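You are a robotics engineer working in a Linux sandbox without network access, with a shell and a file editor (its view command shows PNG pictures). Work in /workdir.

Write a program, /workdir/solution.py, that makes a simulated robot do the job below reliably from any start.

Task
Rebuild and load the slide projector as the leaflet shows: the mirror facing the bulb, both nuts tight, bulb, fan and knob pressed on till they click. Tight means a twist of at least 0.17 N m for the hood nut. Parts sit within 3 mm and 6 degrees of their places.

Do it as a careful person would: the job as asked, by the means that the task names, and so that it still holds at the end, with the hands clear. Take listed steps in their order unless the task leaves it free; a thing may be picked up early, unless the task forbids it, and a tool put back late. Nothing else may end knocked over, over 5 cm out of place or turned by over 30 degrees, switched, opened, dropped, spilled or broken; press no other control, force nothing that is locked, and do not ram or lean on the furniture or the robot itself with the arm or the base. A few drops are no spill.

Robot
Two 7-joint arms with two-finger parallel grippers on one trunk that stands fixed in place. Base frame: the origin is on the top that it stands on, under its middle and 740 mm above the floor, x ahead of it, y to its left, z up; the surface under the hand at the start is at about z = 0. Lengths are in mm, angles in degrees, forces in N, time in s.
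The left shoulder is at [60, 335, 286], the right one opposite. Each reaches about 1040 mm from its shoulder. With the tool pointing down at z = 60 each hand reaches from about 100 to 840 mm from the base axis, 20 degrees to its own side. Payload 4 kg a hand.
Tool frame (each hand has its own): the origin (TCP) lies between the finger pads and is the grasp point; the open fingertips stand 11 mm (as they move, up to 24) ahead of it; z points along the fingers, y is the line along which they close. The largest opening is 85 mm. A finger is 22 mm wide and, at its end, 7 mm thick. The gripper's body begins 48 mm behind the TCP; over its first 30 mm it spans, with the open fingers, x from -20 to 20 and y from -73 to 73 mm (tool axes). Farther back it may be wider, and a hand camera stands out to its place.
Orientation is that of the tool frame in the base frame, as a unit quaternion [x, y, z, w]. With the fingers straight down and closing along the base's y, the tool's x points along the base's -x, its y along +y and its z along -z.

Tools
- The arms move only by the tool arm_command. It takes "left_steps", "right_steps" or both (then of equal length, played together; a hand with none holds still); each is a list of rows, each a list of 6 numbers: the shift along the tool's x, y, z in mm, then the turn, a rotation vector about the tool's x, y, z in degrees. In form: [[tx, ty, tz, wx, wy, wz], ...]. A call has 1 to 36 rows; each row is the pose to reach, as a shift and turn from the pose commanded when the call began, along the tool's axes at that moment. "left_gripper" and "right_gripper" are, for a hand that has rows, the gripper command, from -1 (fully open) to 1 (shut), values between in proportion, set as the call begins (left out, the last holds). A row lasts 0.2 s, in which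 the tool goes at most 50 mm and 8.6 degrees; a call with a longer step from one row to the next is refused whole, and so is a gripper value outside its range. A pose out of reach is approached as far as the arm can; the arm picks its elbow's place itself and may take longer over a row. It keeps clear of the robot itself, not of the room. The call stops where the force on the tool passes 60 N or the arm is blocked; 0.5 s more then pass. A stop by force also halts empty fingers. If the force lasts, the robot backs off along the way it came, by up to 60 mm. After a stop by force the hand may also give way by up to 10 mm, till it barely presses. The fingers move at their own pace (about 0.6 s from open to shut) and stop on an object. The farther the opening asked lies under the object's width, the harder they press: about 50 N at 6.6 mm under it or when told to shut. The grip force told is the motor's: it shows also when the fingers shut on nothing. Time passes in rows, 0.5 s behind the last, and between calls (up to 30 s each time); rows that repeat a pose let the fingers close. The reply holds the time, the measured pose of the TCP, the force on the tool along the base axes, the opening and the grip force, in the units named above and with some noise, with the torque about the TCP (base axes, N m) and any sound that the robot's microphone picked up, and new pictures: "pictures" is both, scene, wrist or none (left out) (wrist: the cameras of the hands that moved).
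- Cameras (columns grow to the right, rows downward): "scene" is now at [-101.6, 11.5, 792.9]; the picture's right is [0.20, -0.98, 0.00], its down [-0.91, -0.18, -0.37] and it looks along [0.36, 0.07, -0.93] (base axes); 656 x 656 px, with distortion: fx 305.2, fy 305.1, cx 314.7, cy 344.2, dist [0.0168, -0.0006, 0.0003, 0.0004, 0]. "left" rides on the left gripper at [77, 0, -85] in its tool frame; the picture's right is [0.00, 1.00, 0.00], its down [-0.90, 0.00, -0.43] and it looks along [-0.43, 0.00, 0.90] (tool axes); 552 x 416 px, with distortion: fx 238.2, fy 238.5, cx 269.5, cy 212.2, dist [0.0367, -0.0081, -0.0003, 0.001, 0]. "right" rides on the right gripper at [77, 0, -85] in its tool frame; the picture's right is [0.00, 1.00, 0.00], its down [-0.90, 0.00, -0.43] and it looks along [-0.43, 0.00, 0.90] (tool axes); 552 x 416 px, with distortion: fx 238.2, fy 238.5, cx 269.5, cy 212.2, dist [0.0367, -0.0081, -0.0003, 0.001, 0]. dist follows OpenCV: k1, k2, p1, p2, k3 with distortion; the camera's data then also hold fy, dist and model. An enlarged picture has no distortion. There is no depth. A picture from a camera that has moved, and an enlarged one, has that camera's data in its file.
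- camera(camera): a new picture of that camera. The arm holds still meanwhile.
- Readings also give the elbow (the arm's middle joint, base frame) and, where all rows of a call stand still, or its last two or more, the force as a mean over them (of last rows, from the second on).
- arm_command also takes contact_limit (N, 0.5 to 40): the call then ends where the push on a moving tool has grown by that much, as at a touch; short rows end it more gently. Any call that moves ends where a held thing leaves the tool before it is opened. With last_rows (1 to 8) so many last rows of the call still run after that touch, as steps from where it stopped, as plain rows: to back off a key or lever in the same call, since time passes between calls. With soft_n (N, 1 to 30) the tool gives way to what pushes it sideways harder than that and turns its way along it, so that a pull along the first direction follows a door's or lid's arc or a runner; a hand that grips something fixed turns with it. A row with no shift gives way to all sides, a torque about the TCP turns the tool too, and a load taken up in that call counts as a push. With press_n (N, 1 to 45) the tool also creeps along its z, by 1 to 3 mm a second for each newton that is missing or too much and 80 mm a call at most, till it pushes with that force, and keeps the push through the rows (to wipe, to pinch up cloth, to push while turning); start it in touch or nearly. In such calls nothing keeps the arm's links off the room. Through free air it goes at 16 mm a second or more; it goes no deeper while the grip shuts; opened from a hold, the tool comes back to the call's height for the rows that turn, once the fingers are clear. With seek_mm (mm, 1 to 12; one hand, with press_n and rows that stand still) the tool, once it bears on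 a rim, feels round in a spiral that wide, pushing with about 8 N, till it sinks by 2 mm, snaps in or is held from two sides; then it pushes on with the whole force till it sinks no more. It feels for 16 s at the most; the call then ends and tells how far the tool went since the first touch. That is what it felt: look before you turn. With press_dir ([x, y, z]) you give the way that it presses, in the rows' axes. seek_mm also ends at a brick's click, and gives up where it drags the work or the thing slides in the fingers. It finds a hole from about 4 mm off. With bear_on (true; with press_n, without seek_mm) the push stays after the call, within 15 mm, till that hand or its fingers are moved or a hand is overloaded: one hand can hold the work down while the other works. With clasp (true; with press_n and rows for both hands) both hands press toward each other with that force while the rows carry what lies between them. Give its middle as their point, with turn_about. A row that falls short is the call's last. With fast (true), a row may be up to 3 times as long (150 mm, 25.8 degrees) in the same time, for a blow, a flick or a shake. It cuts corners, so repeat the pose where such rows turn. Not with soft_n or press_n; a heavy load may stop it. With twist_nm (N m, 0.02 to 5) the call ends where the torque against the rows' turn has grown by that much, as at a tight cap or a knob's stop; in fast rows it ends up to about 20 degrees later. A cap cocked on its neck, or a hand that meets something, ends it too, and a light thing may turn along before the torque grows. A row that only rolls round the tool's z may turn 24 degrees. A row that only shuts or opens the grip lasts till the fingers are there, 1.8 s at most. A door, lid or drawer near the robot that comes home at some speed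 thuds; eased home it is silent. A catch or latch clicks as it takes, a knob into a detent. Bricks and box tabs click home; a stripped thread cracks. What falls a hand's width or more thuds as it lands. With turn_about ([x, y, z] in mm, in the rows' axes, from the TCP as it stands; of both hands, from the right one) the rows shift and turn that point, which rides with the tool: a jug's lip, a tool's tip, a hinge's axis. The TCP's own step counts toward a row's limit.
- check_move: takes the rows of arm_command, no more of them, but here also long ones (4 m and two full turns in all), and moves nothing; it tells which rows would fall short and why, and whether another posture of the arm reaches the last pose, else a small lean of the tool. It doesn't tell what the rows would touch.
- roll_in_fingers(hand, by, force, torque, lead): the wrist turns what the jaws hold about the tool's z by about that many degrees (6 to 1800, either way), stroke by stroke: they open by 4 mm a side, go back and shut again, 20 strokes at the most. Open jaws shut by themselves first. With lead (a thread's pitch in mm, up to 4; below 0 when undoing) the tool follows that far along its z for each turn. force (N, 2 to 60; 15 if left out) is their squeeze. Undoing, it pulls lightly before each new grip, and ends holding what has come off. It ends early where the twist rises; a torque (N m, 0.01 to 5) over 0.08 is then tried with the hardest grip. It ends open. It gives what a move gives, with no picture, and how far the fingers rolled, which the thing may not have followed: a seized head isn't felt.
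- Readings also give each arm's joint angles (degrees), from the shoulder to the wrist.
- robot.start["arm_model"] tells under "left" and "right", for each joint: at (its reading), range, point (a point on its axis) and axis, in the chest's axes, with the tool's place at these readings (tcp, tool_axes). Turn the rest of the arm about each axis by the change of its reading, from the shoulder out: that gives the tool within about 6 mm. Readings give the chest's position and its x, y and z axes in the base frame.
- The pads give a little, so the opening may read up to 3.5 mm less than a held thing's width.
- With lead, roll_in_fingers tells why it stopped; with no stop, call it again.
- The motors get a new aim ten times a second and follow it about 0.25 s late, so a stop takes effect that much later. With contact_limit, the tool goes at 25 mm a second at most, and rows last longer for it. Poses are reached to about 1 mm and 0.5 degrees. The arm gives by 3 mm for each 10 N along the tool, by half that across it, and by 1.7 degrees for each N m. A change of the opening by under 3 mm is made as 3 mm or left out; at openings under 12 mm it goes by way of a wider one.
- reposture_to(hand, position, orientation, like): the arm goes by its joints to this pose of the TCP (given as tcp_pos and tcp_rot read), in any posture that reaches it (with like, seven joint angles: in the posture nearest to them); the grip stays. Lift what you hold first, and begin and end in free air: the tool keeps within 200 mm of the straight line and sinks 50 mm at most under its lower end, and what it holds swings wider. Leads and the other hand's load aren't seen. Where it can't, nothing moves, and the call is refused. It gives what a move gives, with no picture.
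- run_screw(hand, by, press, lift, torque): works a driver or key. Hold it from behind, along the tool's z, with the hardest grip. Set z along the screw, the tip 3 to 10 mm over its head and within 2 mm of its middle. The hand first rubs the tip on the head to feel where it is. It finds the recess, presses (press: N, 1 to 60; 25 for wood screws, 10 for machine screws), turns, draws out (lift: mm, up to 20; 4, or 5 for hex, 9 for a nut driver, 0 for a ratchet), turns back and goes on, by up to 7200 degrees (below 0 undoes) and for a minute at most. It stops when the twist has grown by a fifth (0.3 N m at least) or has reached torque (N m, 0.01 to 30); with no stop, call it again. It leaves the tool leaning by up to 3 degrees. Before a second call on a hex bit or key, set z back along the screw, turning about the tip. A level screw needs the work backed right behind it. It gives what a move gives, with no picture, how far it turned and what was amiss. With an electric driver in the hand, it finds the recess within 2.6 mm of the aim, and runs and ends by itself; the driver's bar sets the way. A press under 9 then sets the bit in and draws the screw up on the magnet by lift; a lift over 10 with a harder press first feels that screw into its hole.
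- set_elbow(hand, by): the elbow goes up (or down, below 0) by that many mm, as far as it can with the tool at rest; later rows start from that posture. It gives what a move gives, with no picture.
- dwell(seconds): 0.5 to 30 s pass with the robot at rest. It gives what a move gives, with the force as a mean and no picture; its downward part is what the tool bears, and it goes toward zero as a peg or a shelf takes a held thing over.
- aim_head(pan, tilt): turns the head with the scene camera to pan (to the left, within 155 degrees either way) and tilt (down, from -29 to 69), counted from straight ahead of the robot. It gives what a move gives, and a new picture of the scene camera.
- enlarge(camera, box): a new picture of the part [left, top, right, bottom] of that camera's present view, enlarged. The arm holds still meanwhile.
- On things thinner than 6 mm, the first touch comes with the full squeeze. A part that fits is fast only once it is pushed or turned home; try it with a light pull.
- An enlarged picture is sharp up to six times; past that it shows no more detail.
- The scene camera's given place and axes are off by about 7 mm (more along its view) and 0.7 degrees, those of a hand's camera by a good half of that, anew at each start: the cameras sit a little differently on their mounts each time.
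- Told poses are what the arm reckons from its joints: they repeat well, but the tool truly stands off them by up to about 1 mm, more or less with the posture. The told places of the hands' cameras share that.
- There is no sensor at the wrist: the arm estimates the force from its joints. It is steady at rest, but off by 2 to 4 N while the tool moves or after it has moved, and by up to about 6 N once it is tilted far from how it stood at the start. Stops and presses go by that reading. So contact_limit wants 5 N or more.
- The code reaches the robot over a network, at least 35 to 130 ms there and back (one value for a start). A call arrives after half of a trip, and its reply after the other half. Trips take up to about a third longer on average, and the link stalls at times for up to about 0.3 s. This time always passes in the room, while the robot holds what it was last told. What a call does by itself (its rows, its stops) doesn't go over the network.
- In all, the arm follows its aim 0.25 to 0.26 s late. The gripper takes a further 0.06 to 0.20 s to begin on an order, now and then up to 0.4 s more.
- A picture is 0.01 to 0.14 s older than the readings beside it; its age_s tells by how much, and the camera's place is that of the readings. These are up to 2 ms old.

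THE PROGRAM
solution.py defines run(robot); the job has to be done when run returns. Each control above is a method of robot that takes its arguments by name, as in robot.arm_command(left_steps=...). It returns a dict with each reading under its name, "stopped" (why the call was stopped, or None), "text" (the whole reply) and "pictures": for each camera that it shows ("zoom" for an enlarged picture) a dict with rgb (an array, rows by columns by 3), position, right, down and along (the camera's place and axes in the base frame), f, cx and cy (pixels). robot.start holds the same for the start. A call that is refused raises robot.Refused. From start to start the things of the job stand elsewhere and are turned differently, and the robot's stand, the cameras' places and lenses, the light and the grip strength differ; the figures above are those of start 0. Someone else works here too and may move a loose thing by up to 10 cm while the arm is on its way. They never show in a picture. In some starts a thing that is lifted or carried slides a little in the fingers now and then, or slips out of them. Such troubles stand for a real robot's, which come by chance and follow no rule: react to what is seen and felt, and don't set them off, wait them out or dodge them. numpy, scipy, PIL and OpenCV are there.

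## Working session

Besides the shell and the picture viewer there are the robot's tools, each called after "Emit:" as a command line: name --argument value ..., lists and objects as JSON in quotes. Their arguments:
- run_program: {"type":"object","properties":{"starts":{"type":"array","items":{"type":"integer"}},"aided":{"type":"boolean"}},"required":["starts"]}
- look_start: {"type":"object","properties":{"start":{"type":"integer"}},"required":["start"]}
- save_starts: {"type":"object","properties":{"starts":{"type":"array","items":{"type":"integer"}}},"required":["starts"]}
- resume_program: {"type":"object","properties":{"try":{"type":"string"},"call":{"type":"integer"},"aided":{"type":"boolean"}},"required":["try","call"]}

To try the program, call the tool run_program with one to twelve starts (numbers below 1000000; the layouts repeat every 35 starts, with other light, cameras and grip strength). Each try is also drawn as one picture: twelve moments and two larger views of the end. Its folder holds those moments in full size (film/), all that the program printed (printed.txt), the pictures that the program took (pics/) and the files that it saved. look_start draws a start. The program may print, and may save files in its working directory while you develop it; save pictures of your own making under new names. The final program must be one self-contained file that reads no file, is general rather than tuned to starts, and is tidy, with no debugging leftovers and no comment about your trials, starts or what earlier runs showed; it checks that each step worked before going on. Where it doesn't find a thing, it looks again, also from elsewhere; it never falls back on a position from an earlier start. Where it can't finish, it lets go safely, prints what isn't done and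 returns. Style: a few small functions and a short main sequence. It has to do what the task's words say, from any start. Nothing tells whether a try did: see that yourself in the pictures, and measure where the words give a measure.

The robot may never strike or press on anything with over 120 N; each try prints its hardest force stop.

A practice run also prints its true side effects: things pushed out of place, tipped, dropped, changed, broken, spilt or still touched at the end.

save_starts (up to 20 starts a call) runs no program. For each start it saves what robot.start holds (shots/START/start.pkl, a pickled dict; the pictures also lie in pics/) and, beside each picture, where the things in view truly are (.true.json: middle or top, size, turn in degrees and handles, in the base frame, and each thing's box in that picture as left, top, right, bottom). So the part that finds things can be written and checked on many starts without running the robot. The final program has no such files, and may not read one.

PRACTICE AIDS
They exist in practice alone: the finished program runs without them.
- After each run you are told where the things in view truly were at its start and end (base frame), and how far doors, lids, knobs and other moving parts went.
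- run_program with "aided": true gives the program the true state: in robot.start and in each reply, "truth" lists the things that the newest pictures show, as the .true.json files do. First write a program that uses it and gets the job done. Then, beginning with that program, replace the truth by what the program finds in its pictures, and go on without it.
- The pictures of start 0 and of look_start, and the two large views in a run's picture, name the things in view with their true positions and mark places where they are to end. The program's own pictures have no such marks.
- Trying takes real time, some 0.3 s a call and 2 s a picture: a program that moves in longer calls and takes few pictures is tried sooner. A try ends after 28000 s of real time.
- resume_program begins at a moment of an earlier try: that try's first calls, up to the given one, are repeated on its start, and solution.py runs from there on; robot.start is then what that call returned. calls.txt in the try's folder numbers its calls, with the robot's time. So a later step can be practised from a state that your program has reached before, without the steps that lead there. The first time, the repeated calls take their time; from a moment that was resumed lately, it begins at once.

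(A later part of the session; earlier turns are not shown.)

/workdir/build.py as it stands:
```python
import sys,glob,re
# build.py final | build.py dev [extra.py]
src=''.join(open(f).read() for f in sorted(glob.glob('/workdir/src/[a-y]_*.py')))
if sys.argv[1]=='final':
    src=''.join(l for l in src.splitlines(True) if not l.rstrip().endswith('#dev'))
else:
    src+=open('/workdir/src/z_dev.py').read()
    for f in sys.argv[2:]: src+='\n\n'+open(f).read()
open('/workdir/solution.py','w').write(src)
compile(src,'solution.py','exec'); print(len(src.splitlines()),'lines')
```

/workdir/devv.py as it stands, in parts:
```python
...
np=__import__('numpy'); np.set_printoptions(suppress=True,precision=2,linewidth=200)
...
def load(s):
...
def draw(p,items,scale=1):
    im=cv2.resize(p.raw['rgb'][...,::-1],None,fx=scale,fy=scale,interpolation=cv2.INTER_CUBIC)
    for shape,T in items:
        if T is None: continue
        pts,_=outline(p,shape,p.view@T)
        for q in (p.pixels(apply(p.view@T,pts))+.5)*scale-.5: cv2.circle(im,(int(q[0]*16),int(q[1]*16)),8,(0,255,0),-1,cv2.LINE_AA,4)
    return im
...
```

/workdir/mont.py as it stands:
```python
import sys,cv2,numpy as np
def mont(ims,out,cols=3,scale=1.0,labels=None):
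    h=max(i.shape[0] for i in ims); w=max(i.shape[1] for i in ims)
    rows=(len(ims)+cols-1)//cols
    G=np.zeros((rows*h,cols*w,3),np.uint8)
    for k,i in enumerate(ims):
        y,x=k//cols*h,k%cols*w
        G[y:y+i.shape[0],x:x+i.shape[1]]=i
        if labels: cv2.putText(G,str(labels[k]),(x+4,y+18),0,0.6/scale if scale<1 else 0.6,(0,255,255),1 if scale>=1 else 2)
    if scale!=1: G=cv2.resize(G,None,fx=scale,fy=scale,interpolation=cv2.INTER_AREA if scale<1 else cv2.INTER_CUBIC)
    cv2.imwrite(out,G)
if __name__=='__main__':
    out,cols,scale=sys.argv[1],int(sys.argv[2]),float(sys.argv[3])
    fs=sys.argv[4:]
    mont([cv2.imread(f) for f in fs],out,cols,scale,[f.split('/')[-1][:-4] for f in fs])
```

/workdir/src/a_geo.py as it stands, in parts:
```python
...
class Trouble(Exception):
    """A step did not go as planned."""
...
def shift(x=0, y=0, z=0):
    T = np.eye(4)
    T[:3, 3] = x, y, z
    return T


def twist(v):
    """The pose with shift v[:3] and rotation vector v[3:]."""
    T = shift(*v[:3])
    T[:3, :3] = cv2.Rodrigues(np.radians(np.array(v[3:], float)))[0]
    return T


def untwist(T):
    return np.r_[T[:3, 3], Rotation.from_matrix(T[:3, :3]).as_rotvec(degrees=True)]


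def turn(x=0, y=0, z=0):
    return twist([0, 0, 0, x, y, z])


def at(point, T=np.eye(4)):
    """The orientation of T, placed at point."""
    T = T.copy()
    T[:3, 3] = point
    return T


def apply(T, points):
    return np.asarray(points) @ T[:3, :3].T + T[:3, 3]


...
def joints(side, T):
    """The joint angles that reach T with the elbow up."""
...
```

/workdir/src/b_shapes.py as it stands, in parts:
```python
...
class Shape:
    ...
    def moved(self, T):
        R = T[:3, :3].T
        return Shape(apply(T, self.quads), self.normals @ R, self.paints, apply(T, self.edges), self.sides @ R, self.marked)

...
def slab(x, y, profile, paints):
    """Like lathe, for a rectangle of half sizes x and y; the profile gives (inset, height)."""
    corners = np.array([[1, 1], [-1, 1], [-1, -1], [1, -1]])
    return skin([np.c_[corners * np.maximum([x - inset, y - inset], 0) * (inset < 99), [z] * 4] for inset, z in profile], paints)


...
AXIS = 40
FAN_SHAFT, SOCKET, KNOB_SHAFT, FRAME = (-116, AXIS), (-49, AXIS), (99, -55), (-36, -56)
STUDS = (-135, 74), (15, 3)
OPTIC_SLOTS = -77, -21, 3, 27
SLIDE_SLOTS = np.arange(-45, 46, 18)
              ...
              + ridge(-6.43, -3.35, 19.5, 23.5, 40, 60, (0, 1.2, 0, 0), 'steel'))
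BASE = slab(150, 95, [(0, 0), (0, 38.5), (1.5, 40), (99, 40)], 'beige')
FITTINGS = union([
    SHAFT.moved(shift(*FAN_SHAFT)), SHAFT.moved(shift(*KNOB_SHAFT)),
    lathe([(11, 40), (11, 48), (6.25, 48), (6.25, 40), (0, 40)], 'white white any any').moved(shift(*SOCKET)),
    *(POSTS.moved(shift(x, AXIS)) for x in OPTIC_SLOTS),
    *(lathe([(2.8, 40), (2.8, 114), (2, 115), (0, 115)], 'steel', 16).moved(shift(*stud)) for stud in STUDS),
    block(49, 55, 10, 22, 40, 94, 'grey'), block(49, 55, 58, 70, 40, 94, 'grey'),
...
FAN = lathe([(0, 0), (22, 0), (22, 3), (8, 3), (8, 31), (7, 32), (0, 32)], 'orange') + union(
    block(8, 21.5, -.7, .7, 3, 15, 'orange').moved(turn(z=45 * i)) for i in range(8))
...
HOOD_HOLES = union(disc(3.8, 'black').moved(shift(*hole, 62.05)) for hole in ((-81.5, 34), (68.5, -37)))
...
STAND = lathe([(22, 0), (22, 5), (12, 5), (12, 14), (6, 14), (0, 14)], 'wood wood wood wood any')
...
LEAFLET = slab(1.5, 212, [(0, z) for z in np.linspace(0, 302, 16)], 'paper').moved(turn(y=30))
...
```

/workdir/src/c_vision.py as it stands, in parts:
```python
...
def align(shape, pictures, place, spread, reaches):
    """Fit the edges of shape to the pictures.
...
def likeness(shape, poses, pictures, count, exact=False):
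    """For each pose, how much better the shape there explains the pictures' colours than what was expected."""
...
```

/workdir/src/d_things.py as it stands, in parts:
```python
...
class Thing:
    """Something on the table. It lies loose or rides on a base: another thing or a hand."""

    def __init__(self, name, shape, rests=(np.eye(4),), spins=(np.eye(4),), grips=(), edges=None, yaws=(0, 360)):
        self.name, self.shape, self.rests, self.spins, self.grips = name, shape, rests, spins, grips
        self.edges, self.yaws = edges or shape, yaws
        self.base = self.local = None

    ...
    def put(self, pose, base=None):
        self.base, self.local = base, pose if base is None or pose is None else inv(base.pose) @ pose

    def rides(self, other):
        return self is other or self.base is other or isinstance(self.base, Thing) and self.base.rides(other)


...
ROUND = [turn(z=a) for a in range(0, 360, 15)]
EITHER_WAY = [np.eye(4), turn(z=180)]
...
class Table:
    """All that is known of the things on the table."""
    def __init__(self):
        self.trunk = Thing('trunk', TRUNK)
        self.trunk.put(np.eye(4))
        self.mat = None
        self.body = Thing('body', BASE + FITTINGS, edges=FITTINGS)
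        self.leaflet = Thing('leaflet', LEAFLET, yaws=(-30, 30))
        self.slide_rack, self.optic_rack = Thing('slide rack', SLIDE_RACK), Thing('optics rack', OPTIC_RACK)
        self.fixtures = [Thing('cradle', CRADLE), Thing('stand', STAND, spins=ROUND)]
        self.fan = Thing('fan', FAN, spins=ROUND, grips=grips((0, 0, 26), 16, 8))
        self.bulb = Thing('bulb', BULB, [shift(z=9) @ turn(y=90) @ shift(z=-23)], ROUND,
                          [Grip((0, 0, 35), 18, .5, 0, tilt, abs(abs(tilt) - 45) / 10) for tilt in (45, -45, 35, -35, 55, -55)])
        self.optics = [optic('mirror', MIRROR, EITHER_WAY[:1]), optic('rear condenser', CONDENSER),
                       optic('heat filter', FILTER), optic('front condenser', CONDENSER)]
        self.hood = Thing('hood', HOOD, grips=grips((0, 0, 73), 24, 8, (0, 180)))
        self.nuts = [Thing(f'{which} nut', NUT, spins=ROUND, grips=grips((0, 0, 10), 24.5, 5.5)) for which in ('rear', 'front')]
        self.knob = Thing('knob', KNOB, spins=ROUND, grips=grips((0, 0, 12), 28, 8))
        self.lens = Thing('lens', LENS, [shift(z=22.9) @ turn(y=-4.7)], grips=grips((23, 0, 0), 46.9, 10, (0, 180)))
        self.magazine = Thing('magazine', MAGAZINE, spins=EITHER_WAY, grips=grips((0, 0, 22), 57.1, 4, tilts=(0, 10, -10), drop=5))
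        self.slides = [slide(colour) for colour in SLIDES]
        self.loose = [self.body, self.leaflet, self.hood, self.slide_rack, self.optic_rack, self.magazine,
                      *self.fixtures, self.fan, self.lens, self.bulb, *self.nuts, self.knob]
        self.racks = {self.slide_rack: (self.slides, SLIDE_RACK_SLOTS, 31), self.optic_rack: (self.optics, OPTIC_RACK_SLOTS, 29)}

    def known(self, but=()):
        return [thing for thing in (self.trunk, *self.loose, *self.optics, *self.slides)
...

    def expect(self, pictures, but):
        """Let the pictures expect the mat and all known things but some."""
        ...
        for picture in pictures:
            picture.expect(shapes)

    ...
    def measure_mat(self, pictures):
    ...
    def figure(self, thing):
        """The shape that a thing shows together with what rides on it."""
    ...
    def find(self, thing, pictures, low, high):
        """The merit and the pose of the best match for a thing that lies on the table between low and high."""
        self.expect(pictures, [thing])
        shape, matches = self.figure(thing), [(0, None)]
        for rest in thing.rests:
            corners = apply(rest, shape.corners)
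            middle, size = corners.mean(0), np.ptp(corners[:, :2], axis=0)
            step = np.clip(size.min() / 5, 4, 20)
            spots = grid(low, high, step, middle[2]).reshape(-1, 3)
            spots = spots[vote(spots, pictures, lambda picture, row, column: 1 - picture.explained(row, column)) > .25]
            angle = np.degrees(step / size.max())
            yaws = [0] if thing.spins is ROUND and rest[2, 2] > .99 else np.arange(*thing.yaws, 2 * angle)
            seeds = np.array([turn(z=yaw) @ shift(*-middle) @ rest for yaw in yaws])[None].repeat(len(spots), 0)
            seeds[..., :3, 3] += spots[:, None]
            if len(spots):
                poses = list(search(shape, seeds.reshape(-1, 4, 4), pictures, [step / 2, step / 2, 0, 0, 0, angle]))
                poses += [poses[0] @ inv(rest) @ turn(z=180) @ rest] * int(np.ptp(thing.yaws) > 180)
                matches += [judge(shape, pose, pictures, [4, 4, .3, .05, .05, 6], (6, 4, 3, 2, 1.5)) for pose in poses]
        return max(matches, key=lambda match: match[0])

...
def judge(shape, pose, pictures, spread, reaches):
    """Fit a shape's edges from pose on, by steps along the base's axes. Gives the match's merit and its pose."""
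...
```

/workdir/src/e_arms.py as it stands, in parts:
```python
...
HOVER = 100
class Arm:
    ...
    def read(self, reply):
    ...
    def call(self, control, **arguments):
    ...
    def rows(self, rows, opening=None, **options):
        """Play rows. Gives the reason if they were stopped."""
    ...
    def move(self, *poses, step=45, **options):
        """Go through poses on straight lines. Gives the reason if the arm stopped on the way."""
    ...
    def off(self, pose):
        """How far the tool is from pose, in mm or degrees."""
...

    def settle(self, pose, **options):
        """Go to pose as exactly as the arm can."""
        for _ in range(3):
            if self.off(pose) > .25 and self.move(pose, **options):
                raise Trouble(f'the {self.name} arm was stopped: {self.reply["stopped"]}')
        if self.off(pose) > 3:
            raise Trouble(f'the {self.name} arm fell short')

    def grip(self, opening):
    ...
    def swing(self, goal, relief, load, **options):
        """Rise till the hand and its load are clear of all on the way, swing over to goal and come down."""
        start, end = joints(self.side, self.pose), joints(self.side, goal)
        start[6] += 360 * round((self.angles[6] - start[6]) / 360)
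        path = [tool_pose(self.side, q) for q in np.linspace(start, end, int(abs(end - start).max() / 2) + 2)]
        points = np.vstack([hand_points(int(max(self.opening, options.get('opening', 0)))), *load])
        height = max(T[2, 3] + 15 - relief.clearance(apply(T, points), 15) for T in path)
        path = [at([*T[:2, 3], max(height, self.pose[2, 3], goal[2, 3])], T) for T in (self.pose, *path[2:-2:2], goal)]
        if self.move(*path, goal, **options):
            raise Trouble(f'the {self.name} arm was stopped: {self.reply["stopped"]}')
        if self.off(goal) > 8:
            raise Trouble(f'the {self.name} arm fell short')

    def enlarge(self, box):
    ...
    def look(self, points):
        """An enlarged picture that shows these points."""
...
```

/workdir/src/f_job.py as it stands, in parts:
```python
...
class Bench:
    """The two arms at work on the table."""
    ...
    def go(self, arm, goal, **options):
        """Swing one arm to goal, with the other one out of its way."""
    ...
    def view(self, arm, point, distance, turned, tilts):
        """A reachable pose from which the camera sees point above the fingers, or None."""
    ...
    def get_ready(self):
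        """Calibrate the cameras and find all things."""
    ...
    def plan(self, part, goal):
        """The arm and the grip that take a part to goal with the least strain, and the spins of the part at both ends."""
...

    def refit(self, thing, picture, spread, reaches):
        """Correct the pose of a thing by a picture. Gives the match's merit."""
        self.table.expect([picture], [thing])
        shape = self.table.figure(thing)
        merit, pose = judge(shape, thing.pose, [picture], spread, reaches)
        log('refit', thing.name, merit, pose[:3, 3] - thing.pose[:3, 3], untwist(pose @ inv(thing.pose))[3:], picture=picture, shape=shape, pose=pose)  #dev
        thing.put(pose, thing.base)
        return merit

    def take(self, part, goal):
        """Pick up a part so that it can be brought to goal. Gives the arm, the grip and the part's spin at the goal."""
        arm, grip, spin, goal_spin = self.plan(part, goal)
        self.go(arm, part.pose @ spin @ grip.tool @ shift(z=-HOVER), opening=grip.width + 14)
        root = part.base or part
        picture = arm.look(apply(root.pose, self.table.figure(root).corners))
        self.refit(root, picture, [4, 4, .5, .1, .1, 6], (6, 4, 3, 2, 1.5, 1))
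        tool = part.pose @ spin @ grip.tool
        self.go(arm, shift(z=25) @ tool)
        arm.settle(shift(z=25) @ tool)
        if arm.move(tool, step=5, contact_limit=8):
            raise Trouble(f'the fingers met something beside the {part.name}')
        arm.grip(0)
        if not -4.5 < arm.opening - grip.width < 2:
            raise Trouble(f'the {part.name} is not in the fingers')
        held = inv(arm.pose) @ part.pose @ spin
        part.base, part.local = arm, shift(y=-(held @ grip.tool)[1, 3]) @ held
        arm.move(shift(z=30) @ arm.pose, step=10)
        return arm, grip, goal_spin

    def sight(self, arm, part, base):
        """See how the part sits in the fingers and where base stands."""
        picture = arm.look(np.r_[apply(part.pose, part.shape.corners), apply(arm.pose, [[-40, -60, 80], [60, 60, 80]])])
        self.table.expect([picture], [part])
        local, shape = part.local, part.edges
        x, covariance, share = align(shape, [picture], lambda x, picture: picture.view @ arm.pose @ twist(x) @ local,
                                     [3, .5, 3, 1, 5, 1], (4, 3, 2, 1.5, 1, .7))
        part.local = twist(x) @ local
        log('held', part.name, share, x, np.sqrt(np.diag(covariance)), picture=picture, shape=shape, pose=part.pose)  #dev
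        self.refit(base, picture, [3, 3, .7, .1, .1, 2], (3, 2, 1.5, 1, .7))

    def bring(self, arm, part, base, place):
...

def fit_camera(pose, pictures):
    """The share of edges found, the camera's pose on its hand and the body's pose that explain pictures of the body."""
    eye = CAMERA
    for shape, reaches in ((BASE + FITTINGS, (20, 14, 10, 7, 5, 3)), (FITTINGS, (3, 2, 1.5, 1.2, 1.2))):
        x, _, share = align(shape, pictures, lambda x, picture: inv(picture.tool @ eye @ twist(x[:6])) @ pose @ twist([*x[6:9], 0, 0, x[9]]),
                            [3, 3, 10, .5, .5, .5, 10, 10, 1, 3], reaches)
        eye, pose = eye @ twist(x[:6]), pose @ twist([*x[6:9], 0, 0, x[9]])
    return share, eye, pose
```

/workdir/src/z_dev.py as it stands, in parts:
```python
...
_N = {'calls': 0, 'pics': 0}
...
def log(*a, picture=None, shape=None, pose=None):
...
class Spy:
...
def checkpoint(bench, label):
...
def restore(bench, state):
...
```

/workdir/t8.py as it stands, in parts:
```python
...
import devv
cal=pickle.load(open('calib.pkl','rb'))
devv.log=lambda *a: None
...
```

View /workdir/tmp/m.png

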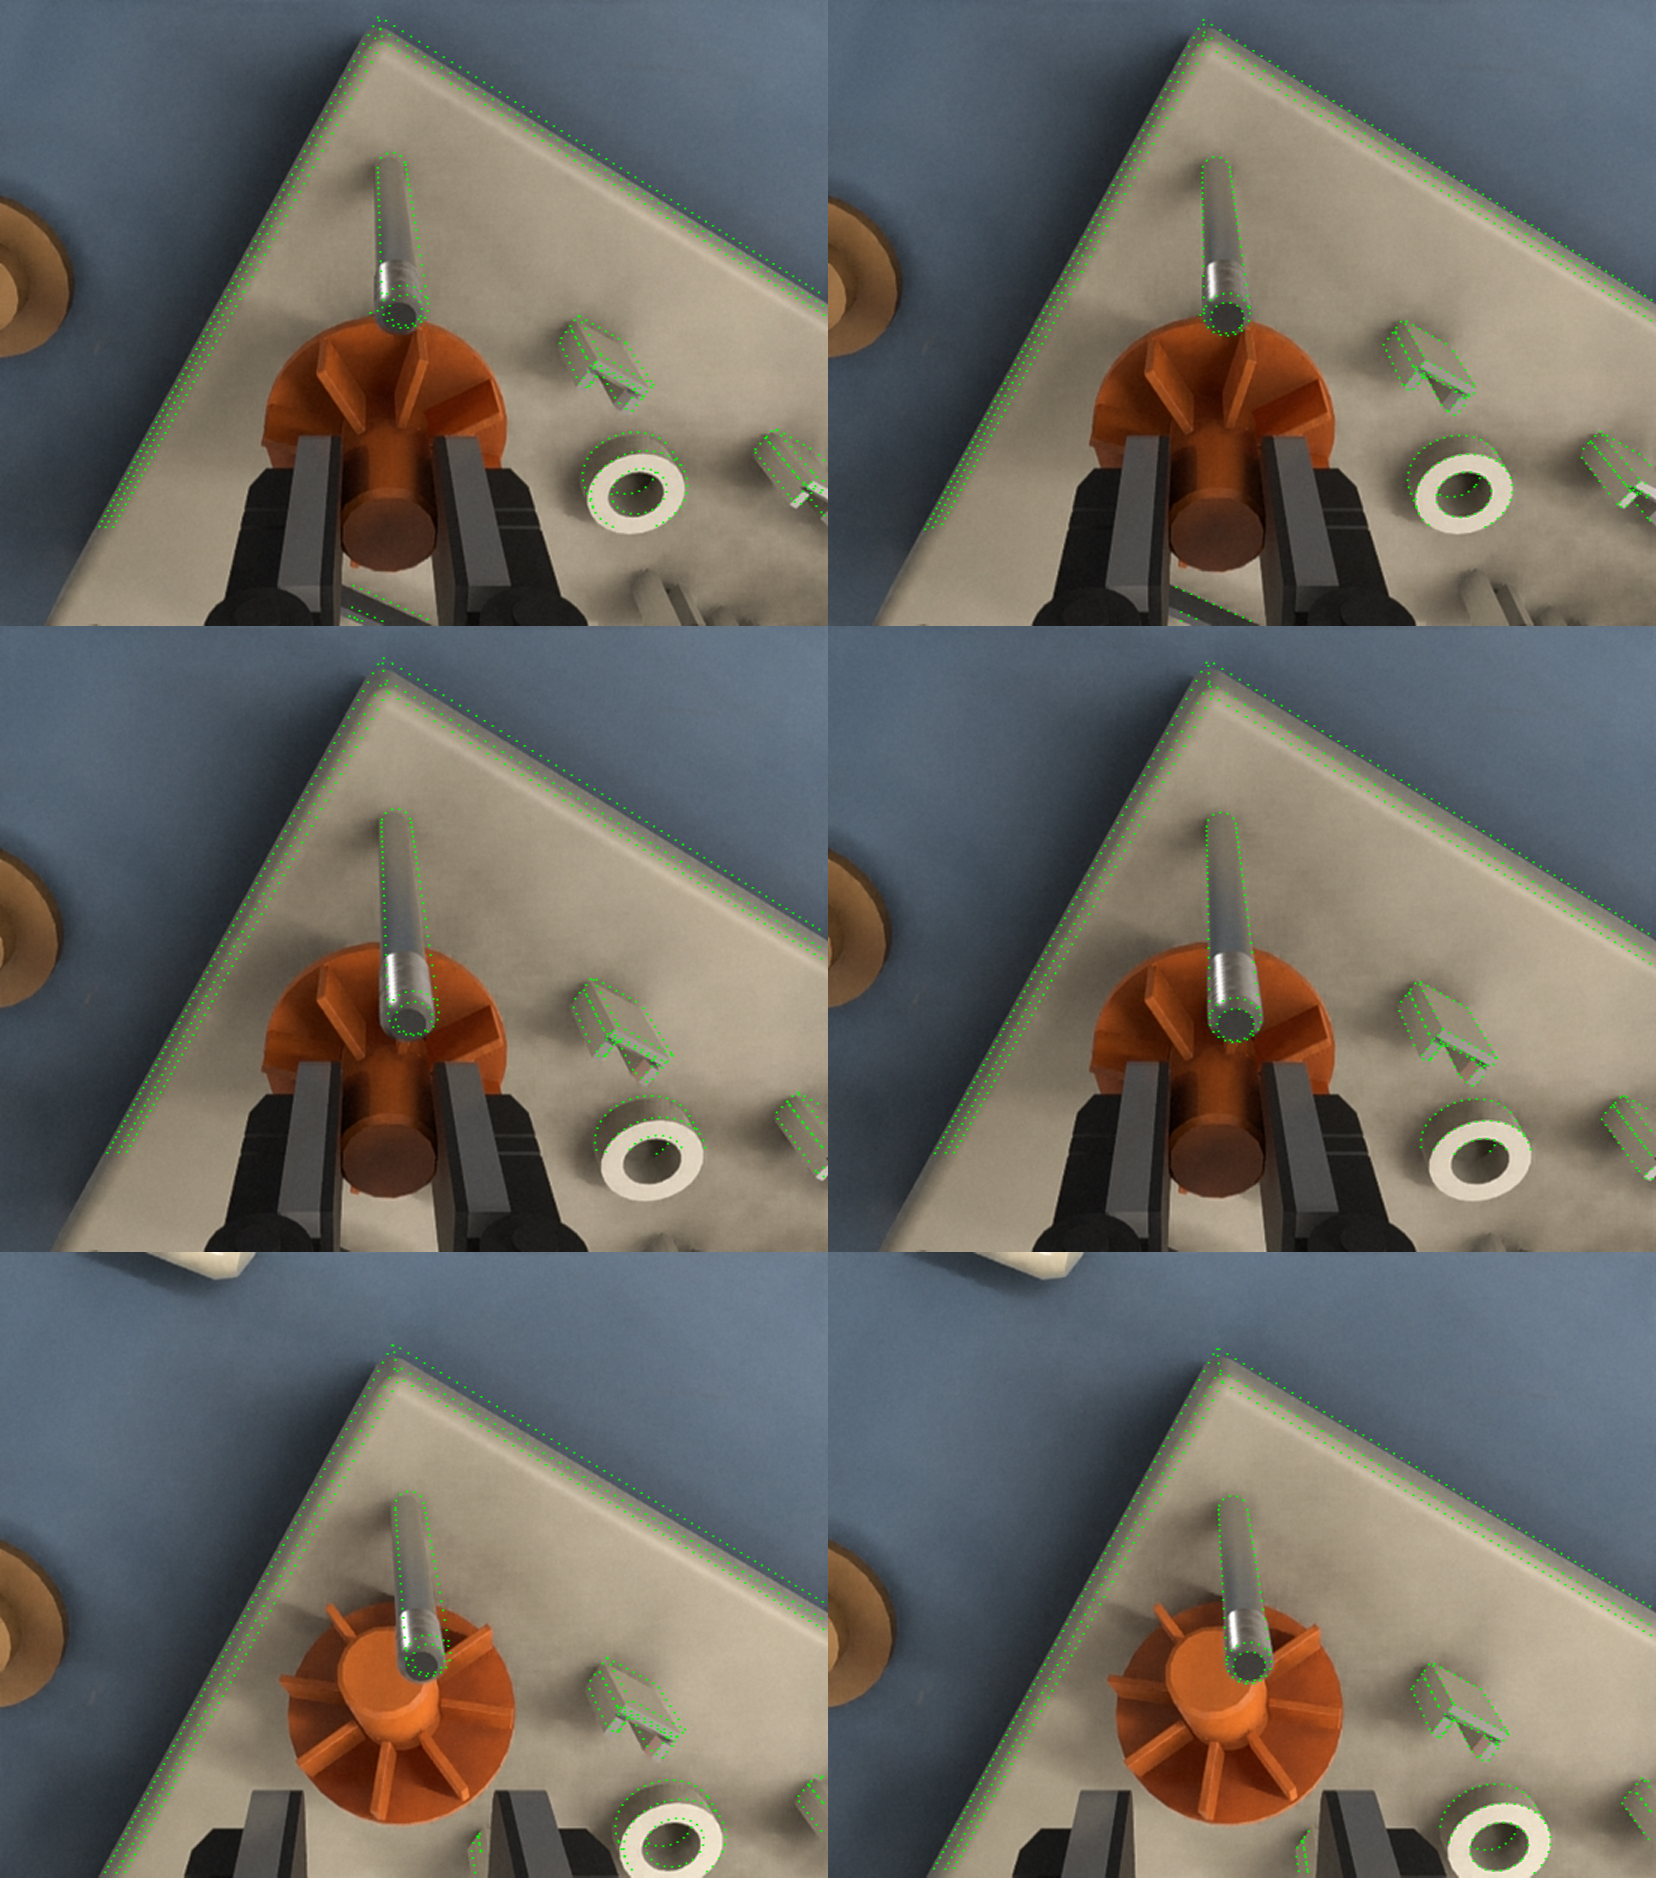

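```bash
cd /workdir; python3 mont.py tmp/m.png 3 1 runs/012_start4/pics/00{5,6,8,9}_zoom.png runs/012_start4/pics/01{2,3}_zoom.png runs/012_start0/pics/00{5,6}_zoom.png runs/012_start0/pics/012_zoom.png
```

```text
[ WARN:0@0.007] global loadsave.cpp:275 findDecoder imread_('runs/012_start4/pics/005_zoom.png'): can't open/read file: check file path/integrity
[ WARN:0@0.007] global loadsave.cpp:275 findDecoder imread_('runs/012_start4/pics/006_zoom.png'): can't open/read file: check file path/integrity
[ WARN:0@0.026] global loadsave.cpp:275 findDecoder imread_('runs/012_start4/pics/013_zoom.png'): can't open/read file: check file path/integrity
[ WARN:0@0.027] global loadsave.cpp:275 findDecoder imread_('runs/012_start0/pics/005_zoom.png'): can't open/read file: check file path/integrity
[ WARN:0@0.027] global loadsave.cpp:275 findDecoder imread_('runs/012_start0/pics/006_zoom.png'): can't open/read file: check file path/integrity
Traceback (most recent call last):
  File "/workdir/mont.py", line 15, in <module>
    mont([cv2.imread(f) for f in fs],out,cols,scale,[f.split('/')[-1][:-4] for f in fs])
    ~~~~^^^^^^^^^^^^^^^^^^^^^^^^^^^^^^^^^^^^^^^^^^^^^^^^^^^^^^^^^^^^^^^^^^^^^^^^^^^^^^^^
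  File "/workdir/mont.py", line 3, in mont
    h=max(i.shape[0] for i in ims); w=max(i.shape[1] for i in ims)
  File "/workdir/mont.py", line 3, in <genexpr>
    h=max(i.shape[0] for i in ims); w=max(i.shape[1] for i in ims)
          ^^^^^^^
AttributeError: 'NoneType' object has no attribute 'shape'
```

View /workdir/tmp/m.png

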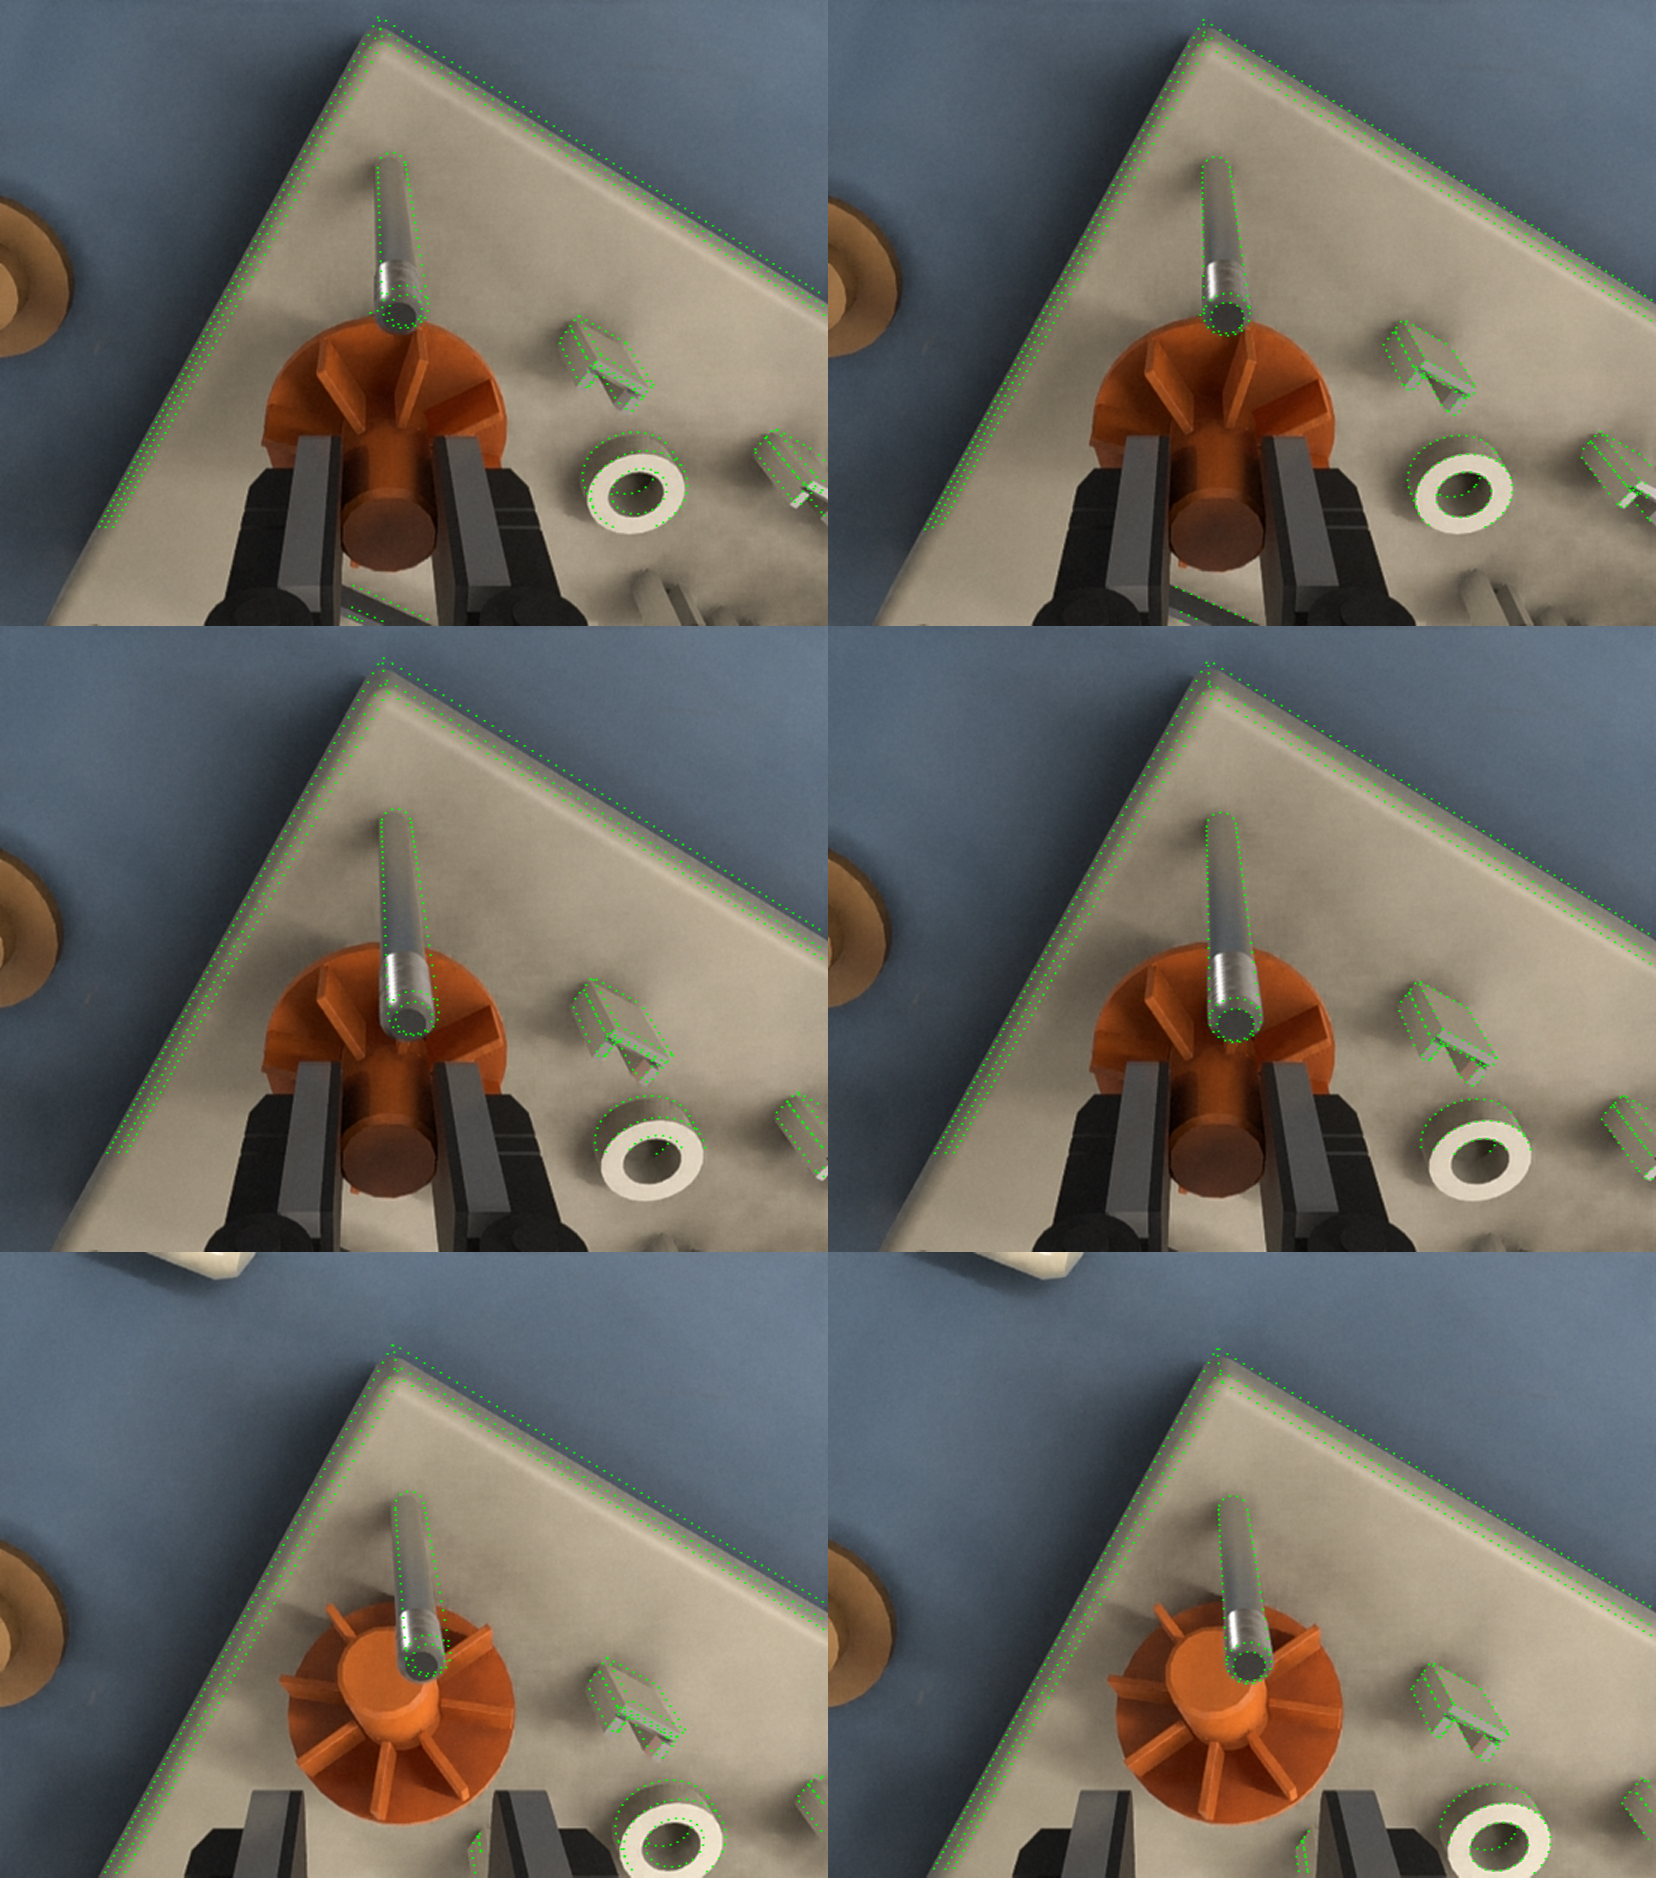

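```bash
cd /workdir; cat > t9.py <<'E'
from devv import *
import devv
cal=pickle.load(open('calib.pkl','rb'))
devv.log=lambda *a: 0
ims=[]
for s in map(int,sys.argv[1:]):
    arms,P,truth=load(s); P=[p for p in P if p.name=='survey']
    for h in arms: arms[h].eye=cal[s,h][0]
    W=Table(); W.measure_mat(P); m,T=W.find(W.leaflet,P,W.low,W.high)
    def place(x,p): return p.view@T@twist([x[0],x[1],0,0,0,x[2]])@turn(y=30+x[3])@np.diag([1,1+x[4]/424,1+x[5]/302,1])@turn(y=-30)
    sh=slab(1.5, 212, [(99,0),(0,0),(0,302),(99,302)], 'paper').moved(turn(y=30))
    x,C,q=align(sh,P,place,[10,10,2,2,20,20],(25,20,14,10,6,4,3))
    print(s,round(m,2),T[:2,3]+x[:2],x,q)
    if s in (0,4): ims+=[draw(P[k],[(LEAFLET,T)]) for k in (0,1,3,4)]
mont(ims,'tmp/m.png',4,0.8)
E
OMP_NUM_THREADS=1 python3 t9.py 0 1 2 3 4 5 6 7 8 9 10 11
```

```text
0 0.85 [502.88  78.31] [-0.72 -7.55 -0.31 -0.63 -1.77  2.4 ] 0.7530964916228771
1 1.19 [499.33  45.53] [-0.76  0.46 -0.16 -0.45 -1.24  2.1 ] 0.7266567827856022
2 1.12 [525.04 -48.99] [-0.03 -0.89  0.01 -1.72 -2.29  5.29] 0.8062790323547614
3 0.86 [524.1  106.82] [ -0.12 -20.79   0.02   5.34  10.8  -35.23] 0.707233665383313
4 1.07 [519.61  40.37] [-0.09 -8.41  0.02  5.88 -0.69  0.06] 0.6633775062211675
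5 1.05 [526.34  50.26] [ 0.18  0.15  0.34 -1.19 -0.32  2.83] 0.8027820526874303
6 1.13 [518.99 -38.96] [-3.95  0.21 -0.88 -1.21 -1.04  3.14] 0.7780900130909617
7 1.0 [520.81 157.43] [-0.04  0.1   0.03  1.45 -3.31  0.7 ] 0.7182620434240878
8 1.11 [508.18 126.87] [-0.05  0.23  0.05 -0.38  0.25  2.97] 0.675282423714331
9 1.08 [507.59  47.8 ] [-2.47 -0.48  0.74 -0.93 -0.66  1.91] 0.8077392342627749
10 1.08 [521.84  20.  ] [ 0.    0.46  0.   -1.14 -1.06  4.57] 0.7404494023754854
11 1.15 [523.37  50.21] [-2.37 -1.11 -0.89  2.62 -2.31  1.51] 0.713116601892983
```

```bash
cd /workdir; python3 - <<'E'
def sub(f,*pairs):
    s=open(f).read()
    for a,b in zip(pairs[::2],pairs[1::2]):
        assert a in s,(f,a)
        s=s.replace(a,b)
    open(f,'w').write(s)
open('ed.py','w').write('''def sub(f,*pairs):
    f='/workdir/src/'+f if not f.startswith(('/','x','t')) else f
    s=open(f).read()
    for a,b in zip(pairs[::2],pairs[1::2]):
        assert a in s,(f,a)
        s=s.replace(a,b)
    open(f,'w').write(s)
''')
sub('src/b_shapes.py',"BASE = slab(150, 95, [(0, 0), (0, 38.5), (1.5, 40), (99, 40)], 'beige')","BASE = slab(150, 95, [(0, 1), (0, 36.5), (.9, 38.7), (2.2, 39.7), (4, 40), (99, 40)], 'beige')")
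sub('src/d_things.py',"edges=None, yaws=(0, 360)):","edges=None, yaws=(0, 360), lean=.05):","self.edges, self.yaws = edges or shape, yaws","self.edges, self.yaws, self.lean = edges or shape, yaws, lean",
"yaws=(-30, 30))","yaws=(-30, 30), lean=3)","Thing('stand', STAND, spins=ROUND)","Thing('stand', STAND, yaws=(0, 1))",
"Thing('fan', FAN, spins=ROUND,","Thing('fan', FAN, spins=ROUND[::3], yaws=(0, 45),","NUT, spins=ROUND,","NUT, spins=ROUND, yaws=(0, 1),","KNOB, spins=ROUND,","KNOB, spins=ROUND, yaws=(0, 1),",
"yaws = [0] if thing.spins is ROUND and rest[2, 2] > .99 else np.arange(*thing.yaws, 2 * angle)","yaws = np.arange(*(thing.yaws if abs(rest[2, 2]) > .9 else (0, 360)), 2 * angle)",
"int(np.ptp(thing.yaws) > 180)","int(np.ptp(yaws) > 180)",
"""matches += [judge(shape, pose, pictures, [4, 4, .3, .05, .05, 6], (6, 4, 3, 2, 1.5)) for pose in poses]""",
"""spread, reaches = [step, step, .3, thing.lean, thing.lean, 6], np.geomspace(1.3 * step, 1.5, 6)
                matches += [judge(shape, pose, pictures, spread, reaches) for pose in poses]""")
sub('src/e_arms.py','''    def settle(self, pose, **options):
        """Go to pose as exactly as the arm can."""
        for _ in range(3):
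            if self.off(pose) > .25 and self.move(pose, **options):
                raise Trouble(f'the {self.name} arm was stopped: {self.reply["stopped"]}')
        if self.off(pose) > 3:
            raise Trouble(f'the {self.name} arm fell short')
''','''    def reach(self, *poses, **options):
        """Like move, where nothing should be in the way."""
        if self.move(*poses, **options):
            raise Trouble(f'the {self.name} arm was stopped: {self.reply["stopped"]}')
        if self.off(poses[-1]) > 8:
            raise Trouble(f'the {self.name} arm fell short')
''','''        if self.move(*path, goal, **options):
            raise Trouble(f'the {self.name} arm was stopped: {self.reply["stopped"]}')
        if self.off(goal) > 8:
            raise Trouble(f'the {self.name} arm fell short')
''','''        self.reach(*path, goal, **options)
''','''        start, end = joints(self.side, self.pose)''','''        if abs(self.angles[2]) > 45:
            self.call('set_elbow', by=200)
        start, end = joints(self.side, self.pose)''')
s=open('src/f_job.py').read()
i,j=s.index("    def refit(self"),s.index("def fit_camera")
s=s[:i]+'''    def refit(self, thing, picture, spread, reaches):
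        """Correct the pose of a thing by a picture. Gives the match's merit."""
        self.table.expect([picture], [thing])
        shape = self.table.figure(thing)
        merit, pose = judge(shape, thing.pose, [picture], spread, reaches)
        log('refit', thing.name, merit, pose[:3, 3] - thing.pose[:3, 3], untwist(pose @ inv(thing.pose))[3:], picture=picture, shape=shape, pose=pose)  #dev
        thing.put(pose, thing.base)
        return merit

    def refit_body(self, picture):
        body = self.table.body
        picture.expect([thing.shape.moved(thing.pose) for thing in self.table.known() if thing is not body])
        pose = at([*body.pose[:2, 3], 0], body.pose)
        x, covariance, share = align(FITTINGS, [picture], lambda x, picture: picture.view @ pose @ twist([*x[:3], 0, 0, x[3]]),
                                     [1.5, 1.5, .6, .4], (3, 2, 1.5, 1, .8))
        body.put(pose @ twist([*x[:3], 0, 0, x[3]]))
        log('body', '', share, x, np.sqrt(np.diag(covariance)), picture=picture, shape=FITTINGS, pose=body.pose)  #dev
        return share

    def take(self, part, goal):
        """Pick up a part so that it can be brought to goal. Gives the arm, the grip and the part's spin at the goal."""
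        arm, grip, spin, goal_spin = self.plan(part, goal)
        self.go(arm, part.pose @ spin @ grip.tool @ shift(z=-HOVER), opening=grip.width + 14)
        root = part.base or part
        picture = arm.look(apply(root.pose, self.table.figure(root).corners))
        self.refit(root, picture, [4, 4, .5, .1, .1, 6], (6, 4, 3, 2, 1.5, 1))
        if part is self.table.hood:
            self.table.expect([picture], [])
            ways = np.array([part.pose @ flip for flip in EITHER_WAY])
            rating = likeness(HOOD_HOLES, ways, [picture], 100)
            log('holes', rating)  #dev
            if rating[1] > rating[0]:
                part.put(ways[1])
                return self.take(part, goal)
        tool = part.pose @ spin @ grip.tool
        self.go(arm, shift(z=25) @ tool)
        if arm.move(tool, step=5, contact_limit=8):
            raise Trouble(f'the fingers met something beside the {part.name}')
        arm.grip(0)
        if not -4.5 < arm.opening - grip.width < 2:
            raise Trouble(f'the {part.name} is not in the fingers')
        held = inv(arm.pose) @ part.pose @ spin
        part.base, part.local = arm, shift(y=-(held @ grip.tool)[1, 3]) @ held
        arm.reach(shift(z=30) @ arm.pose, step=10)
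        return arm, grip, goal_spin

    def sight(self, arm, part, base):
        """See how the part sits in the fingers and where base stands."""
        picture = arm.enlarge([117, 105, 422, 335])
        self.table.expect([picture], [part])
        local, shape = part.local, part.edges
        x, covariance, share = align(shape, [picture], lambda x, picture: picture.view @ arm.pose @ twist(x) @ local,
                                     [3, .5, 3, 1, 5, 1], (4, 3, 2, 1.5, 1, .7))
        part.local = twist(x) @ local
        log('held', part.name, share, x, np.sqrt(np.diag(covariance)), picture=picture, shape=shape, pose=part.pose)  #dev
        if base is self.table.body:
            self.refit_body(picture)
        else:
            self.refit(base, picture, [2, 2, .6, .1, .1, 1], (3, 2, 1.5, 1, .7))

    def bring(self, arm, part, base, place):
        """Bring the held part to a place in the frame of base, by sight."""
        self.go(arm, shift(z=35) @ base.pose @ place @ inv(part.local))
        for height in (10, 0):
            self.sight(arm, part, base)
            arm.reach(shift(z=height) @ base.pose @ place @ inv(part.local), step=5, contact_limit=8)

    def let_go(self, arm, part, base, seat):
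        arm.grip(arm.opening + 10)
        part.put(base.pose @ seat, base)
        arm.reach(shift(z=30) @ arm.pose, step=8)

    def inspect(self, arm, part):
        self.go(arm, shift(z=40) @ arm.pose, opening=arm.opening)
        picture = arm.enlarge([117, 80, 422, 310])
        self.refit_body(picture)
        pose = part.pose
        self.refit(part, picture, [1, 1, 4, 3, 3, 3], (4, 3, 2, 1.5, 1, .7))
        part.put(pose, part.base)


'''+s[j:]
open('src/f_job.py','w').write(s)
sub('src/z_dev.py',"chest \\w+|head pan, tilt):', l)]","chest \\w+|head pan, tilt):', l) and 'joints allow' not in l]")
E
cat > x1.py <<'E'
RESUME = None
def run(robot):
    bench = _N['bench'] = Bench(Spy(robot)); t = bench.table
    body = t.body
    steps = [(t.fan, body, shift(*FAN_SHAFT, 44), 11, 'press'), (t.bulb, body, shift(*SOCKET, 40), 8, 'press')]
    steps += [(p, body, shift(x, AXIS, 65), 18, 'set') for p, x in zip(t.optics, OPTIC_SLOTS)]
    steps += [(t.hood, body, shift(-53.5, AXIS, 40), 16, 'set')]
    steps += [(p, body, shift(*s, 102), 13, 'nut') for p, s in zip(t.nuts, STUDS)]
    steps += [(t.knob, body, shift(*KNOB_SHAFT, 44), 11, 'press'), (t.lens, body, shift(100.2, AXIS, 65), 44, 'lens'), (t.magazine, body, shift(*FRAME, 40), 8, 'set')]
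    steps += [(p, t.magazine, shift(x, 0, 31), 20, 'set') for p, x in zip(t.slides, SLIDE_SLOTS)]
    try:
        if RESUME:
            restore(bench, pickle.load(open(RESUME, 'rb')))
        else:
            bench.get_ready()
            checkpoint(bench, 'ready')
        for part, base, seat, depth, kind in steps:
            if part.rides(body): continue
            arm, grip, spin = bench.take(part, base.pose @ seat)
            seat = seat @ spin
            out = np.array([1, 0, 0] if kind == 'lens' else [0, 0, 1])
            gap = lambda: (inv(base.pose) @ part.pose)[:3, 3] - seat[:3, 3]
            bench.bring(arm, part, base, shift(*out * (depth + 4)) @ seat)
            log('gap', gap())
            arm.move(base.pose @ shift(*out * (grip.drop - 2 if grip.drop else -8 if kind == 'press' else -2)) @ seat @ inv(part.local), step=2, contact_limit=6)
            log('gap', gap())
            way = (inv(arm.pose) @ base.pose)[:3, :3] @ -out
            if kind == 'press':
                for n in (10, 20, 30, 42):
                    arm.rows([np.zeros(6)] * 6, press_n=n, press_dir=way.tolist())
                    log('gap', gap())
                    if 'click' in arm.reply['text']: break
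            if kind == 'nut':
                for _ in range(4):
                    arm.call('roll_in_fingers', by=1800, force=15, torque=.22, lead=1)
                    log('gap', gap())
                    if 'twist' in arm.reply['text']: break
            bench.let_go(arm, part, base, seat)
            bench.inspect(arm, part)
            checkpoint(bench, part.name.replace(' ', '_'))
    except Exception:
        log(traceback.format_exc())
E
python3 build.py dev x1.py
```

```text
1099 lines
```

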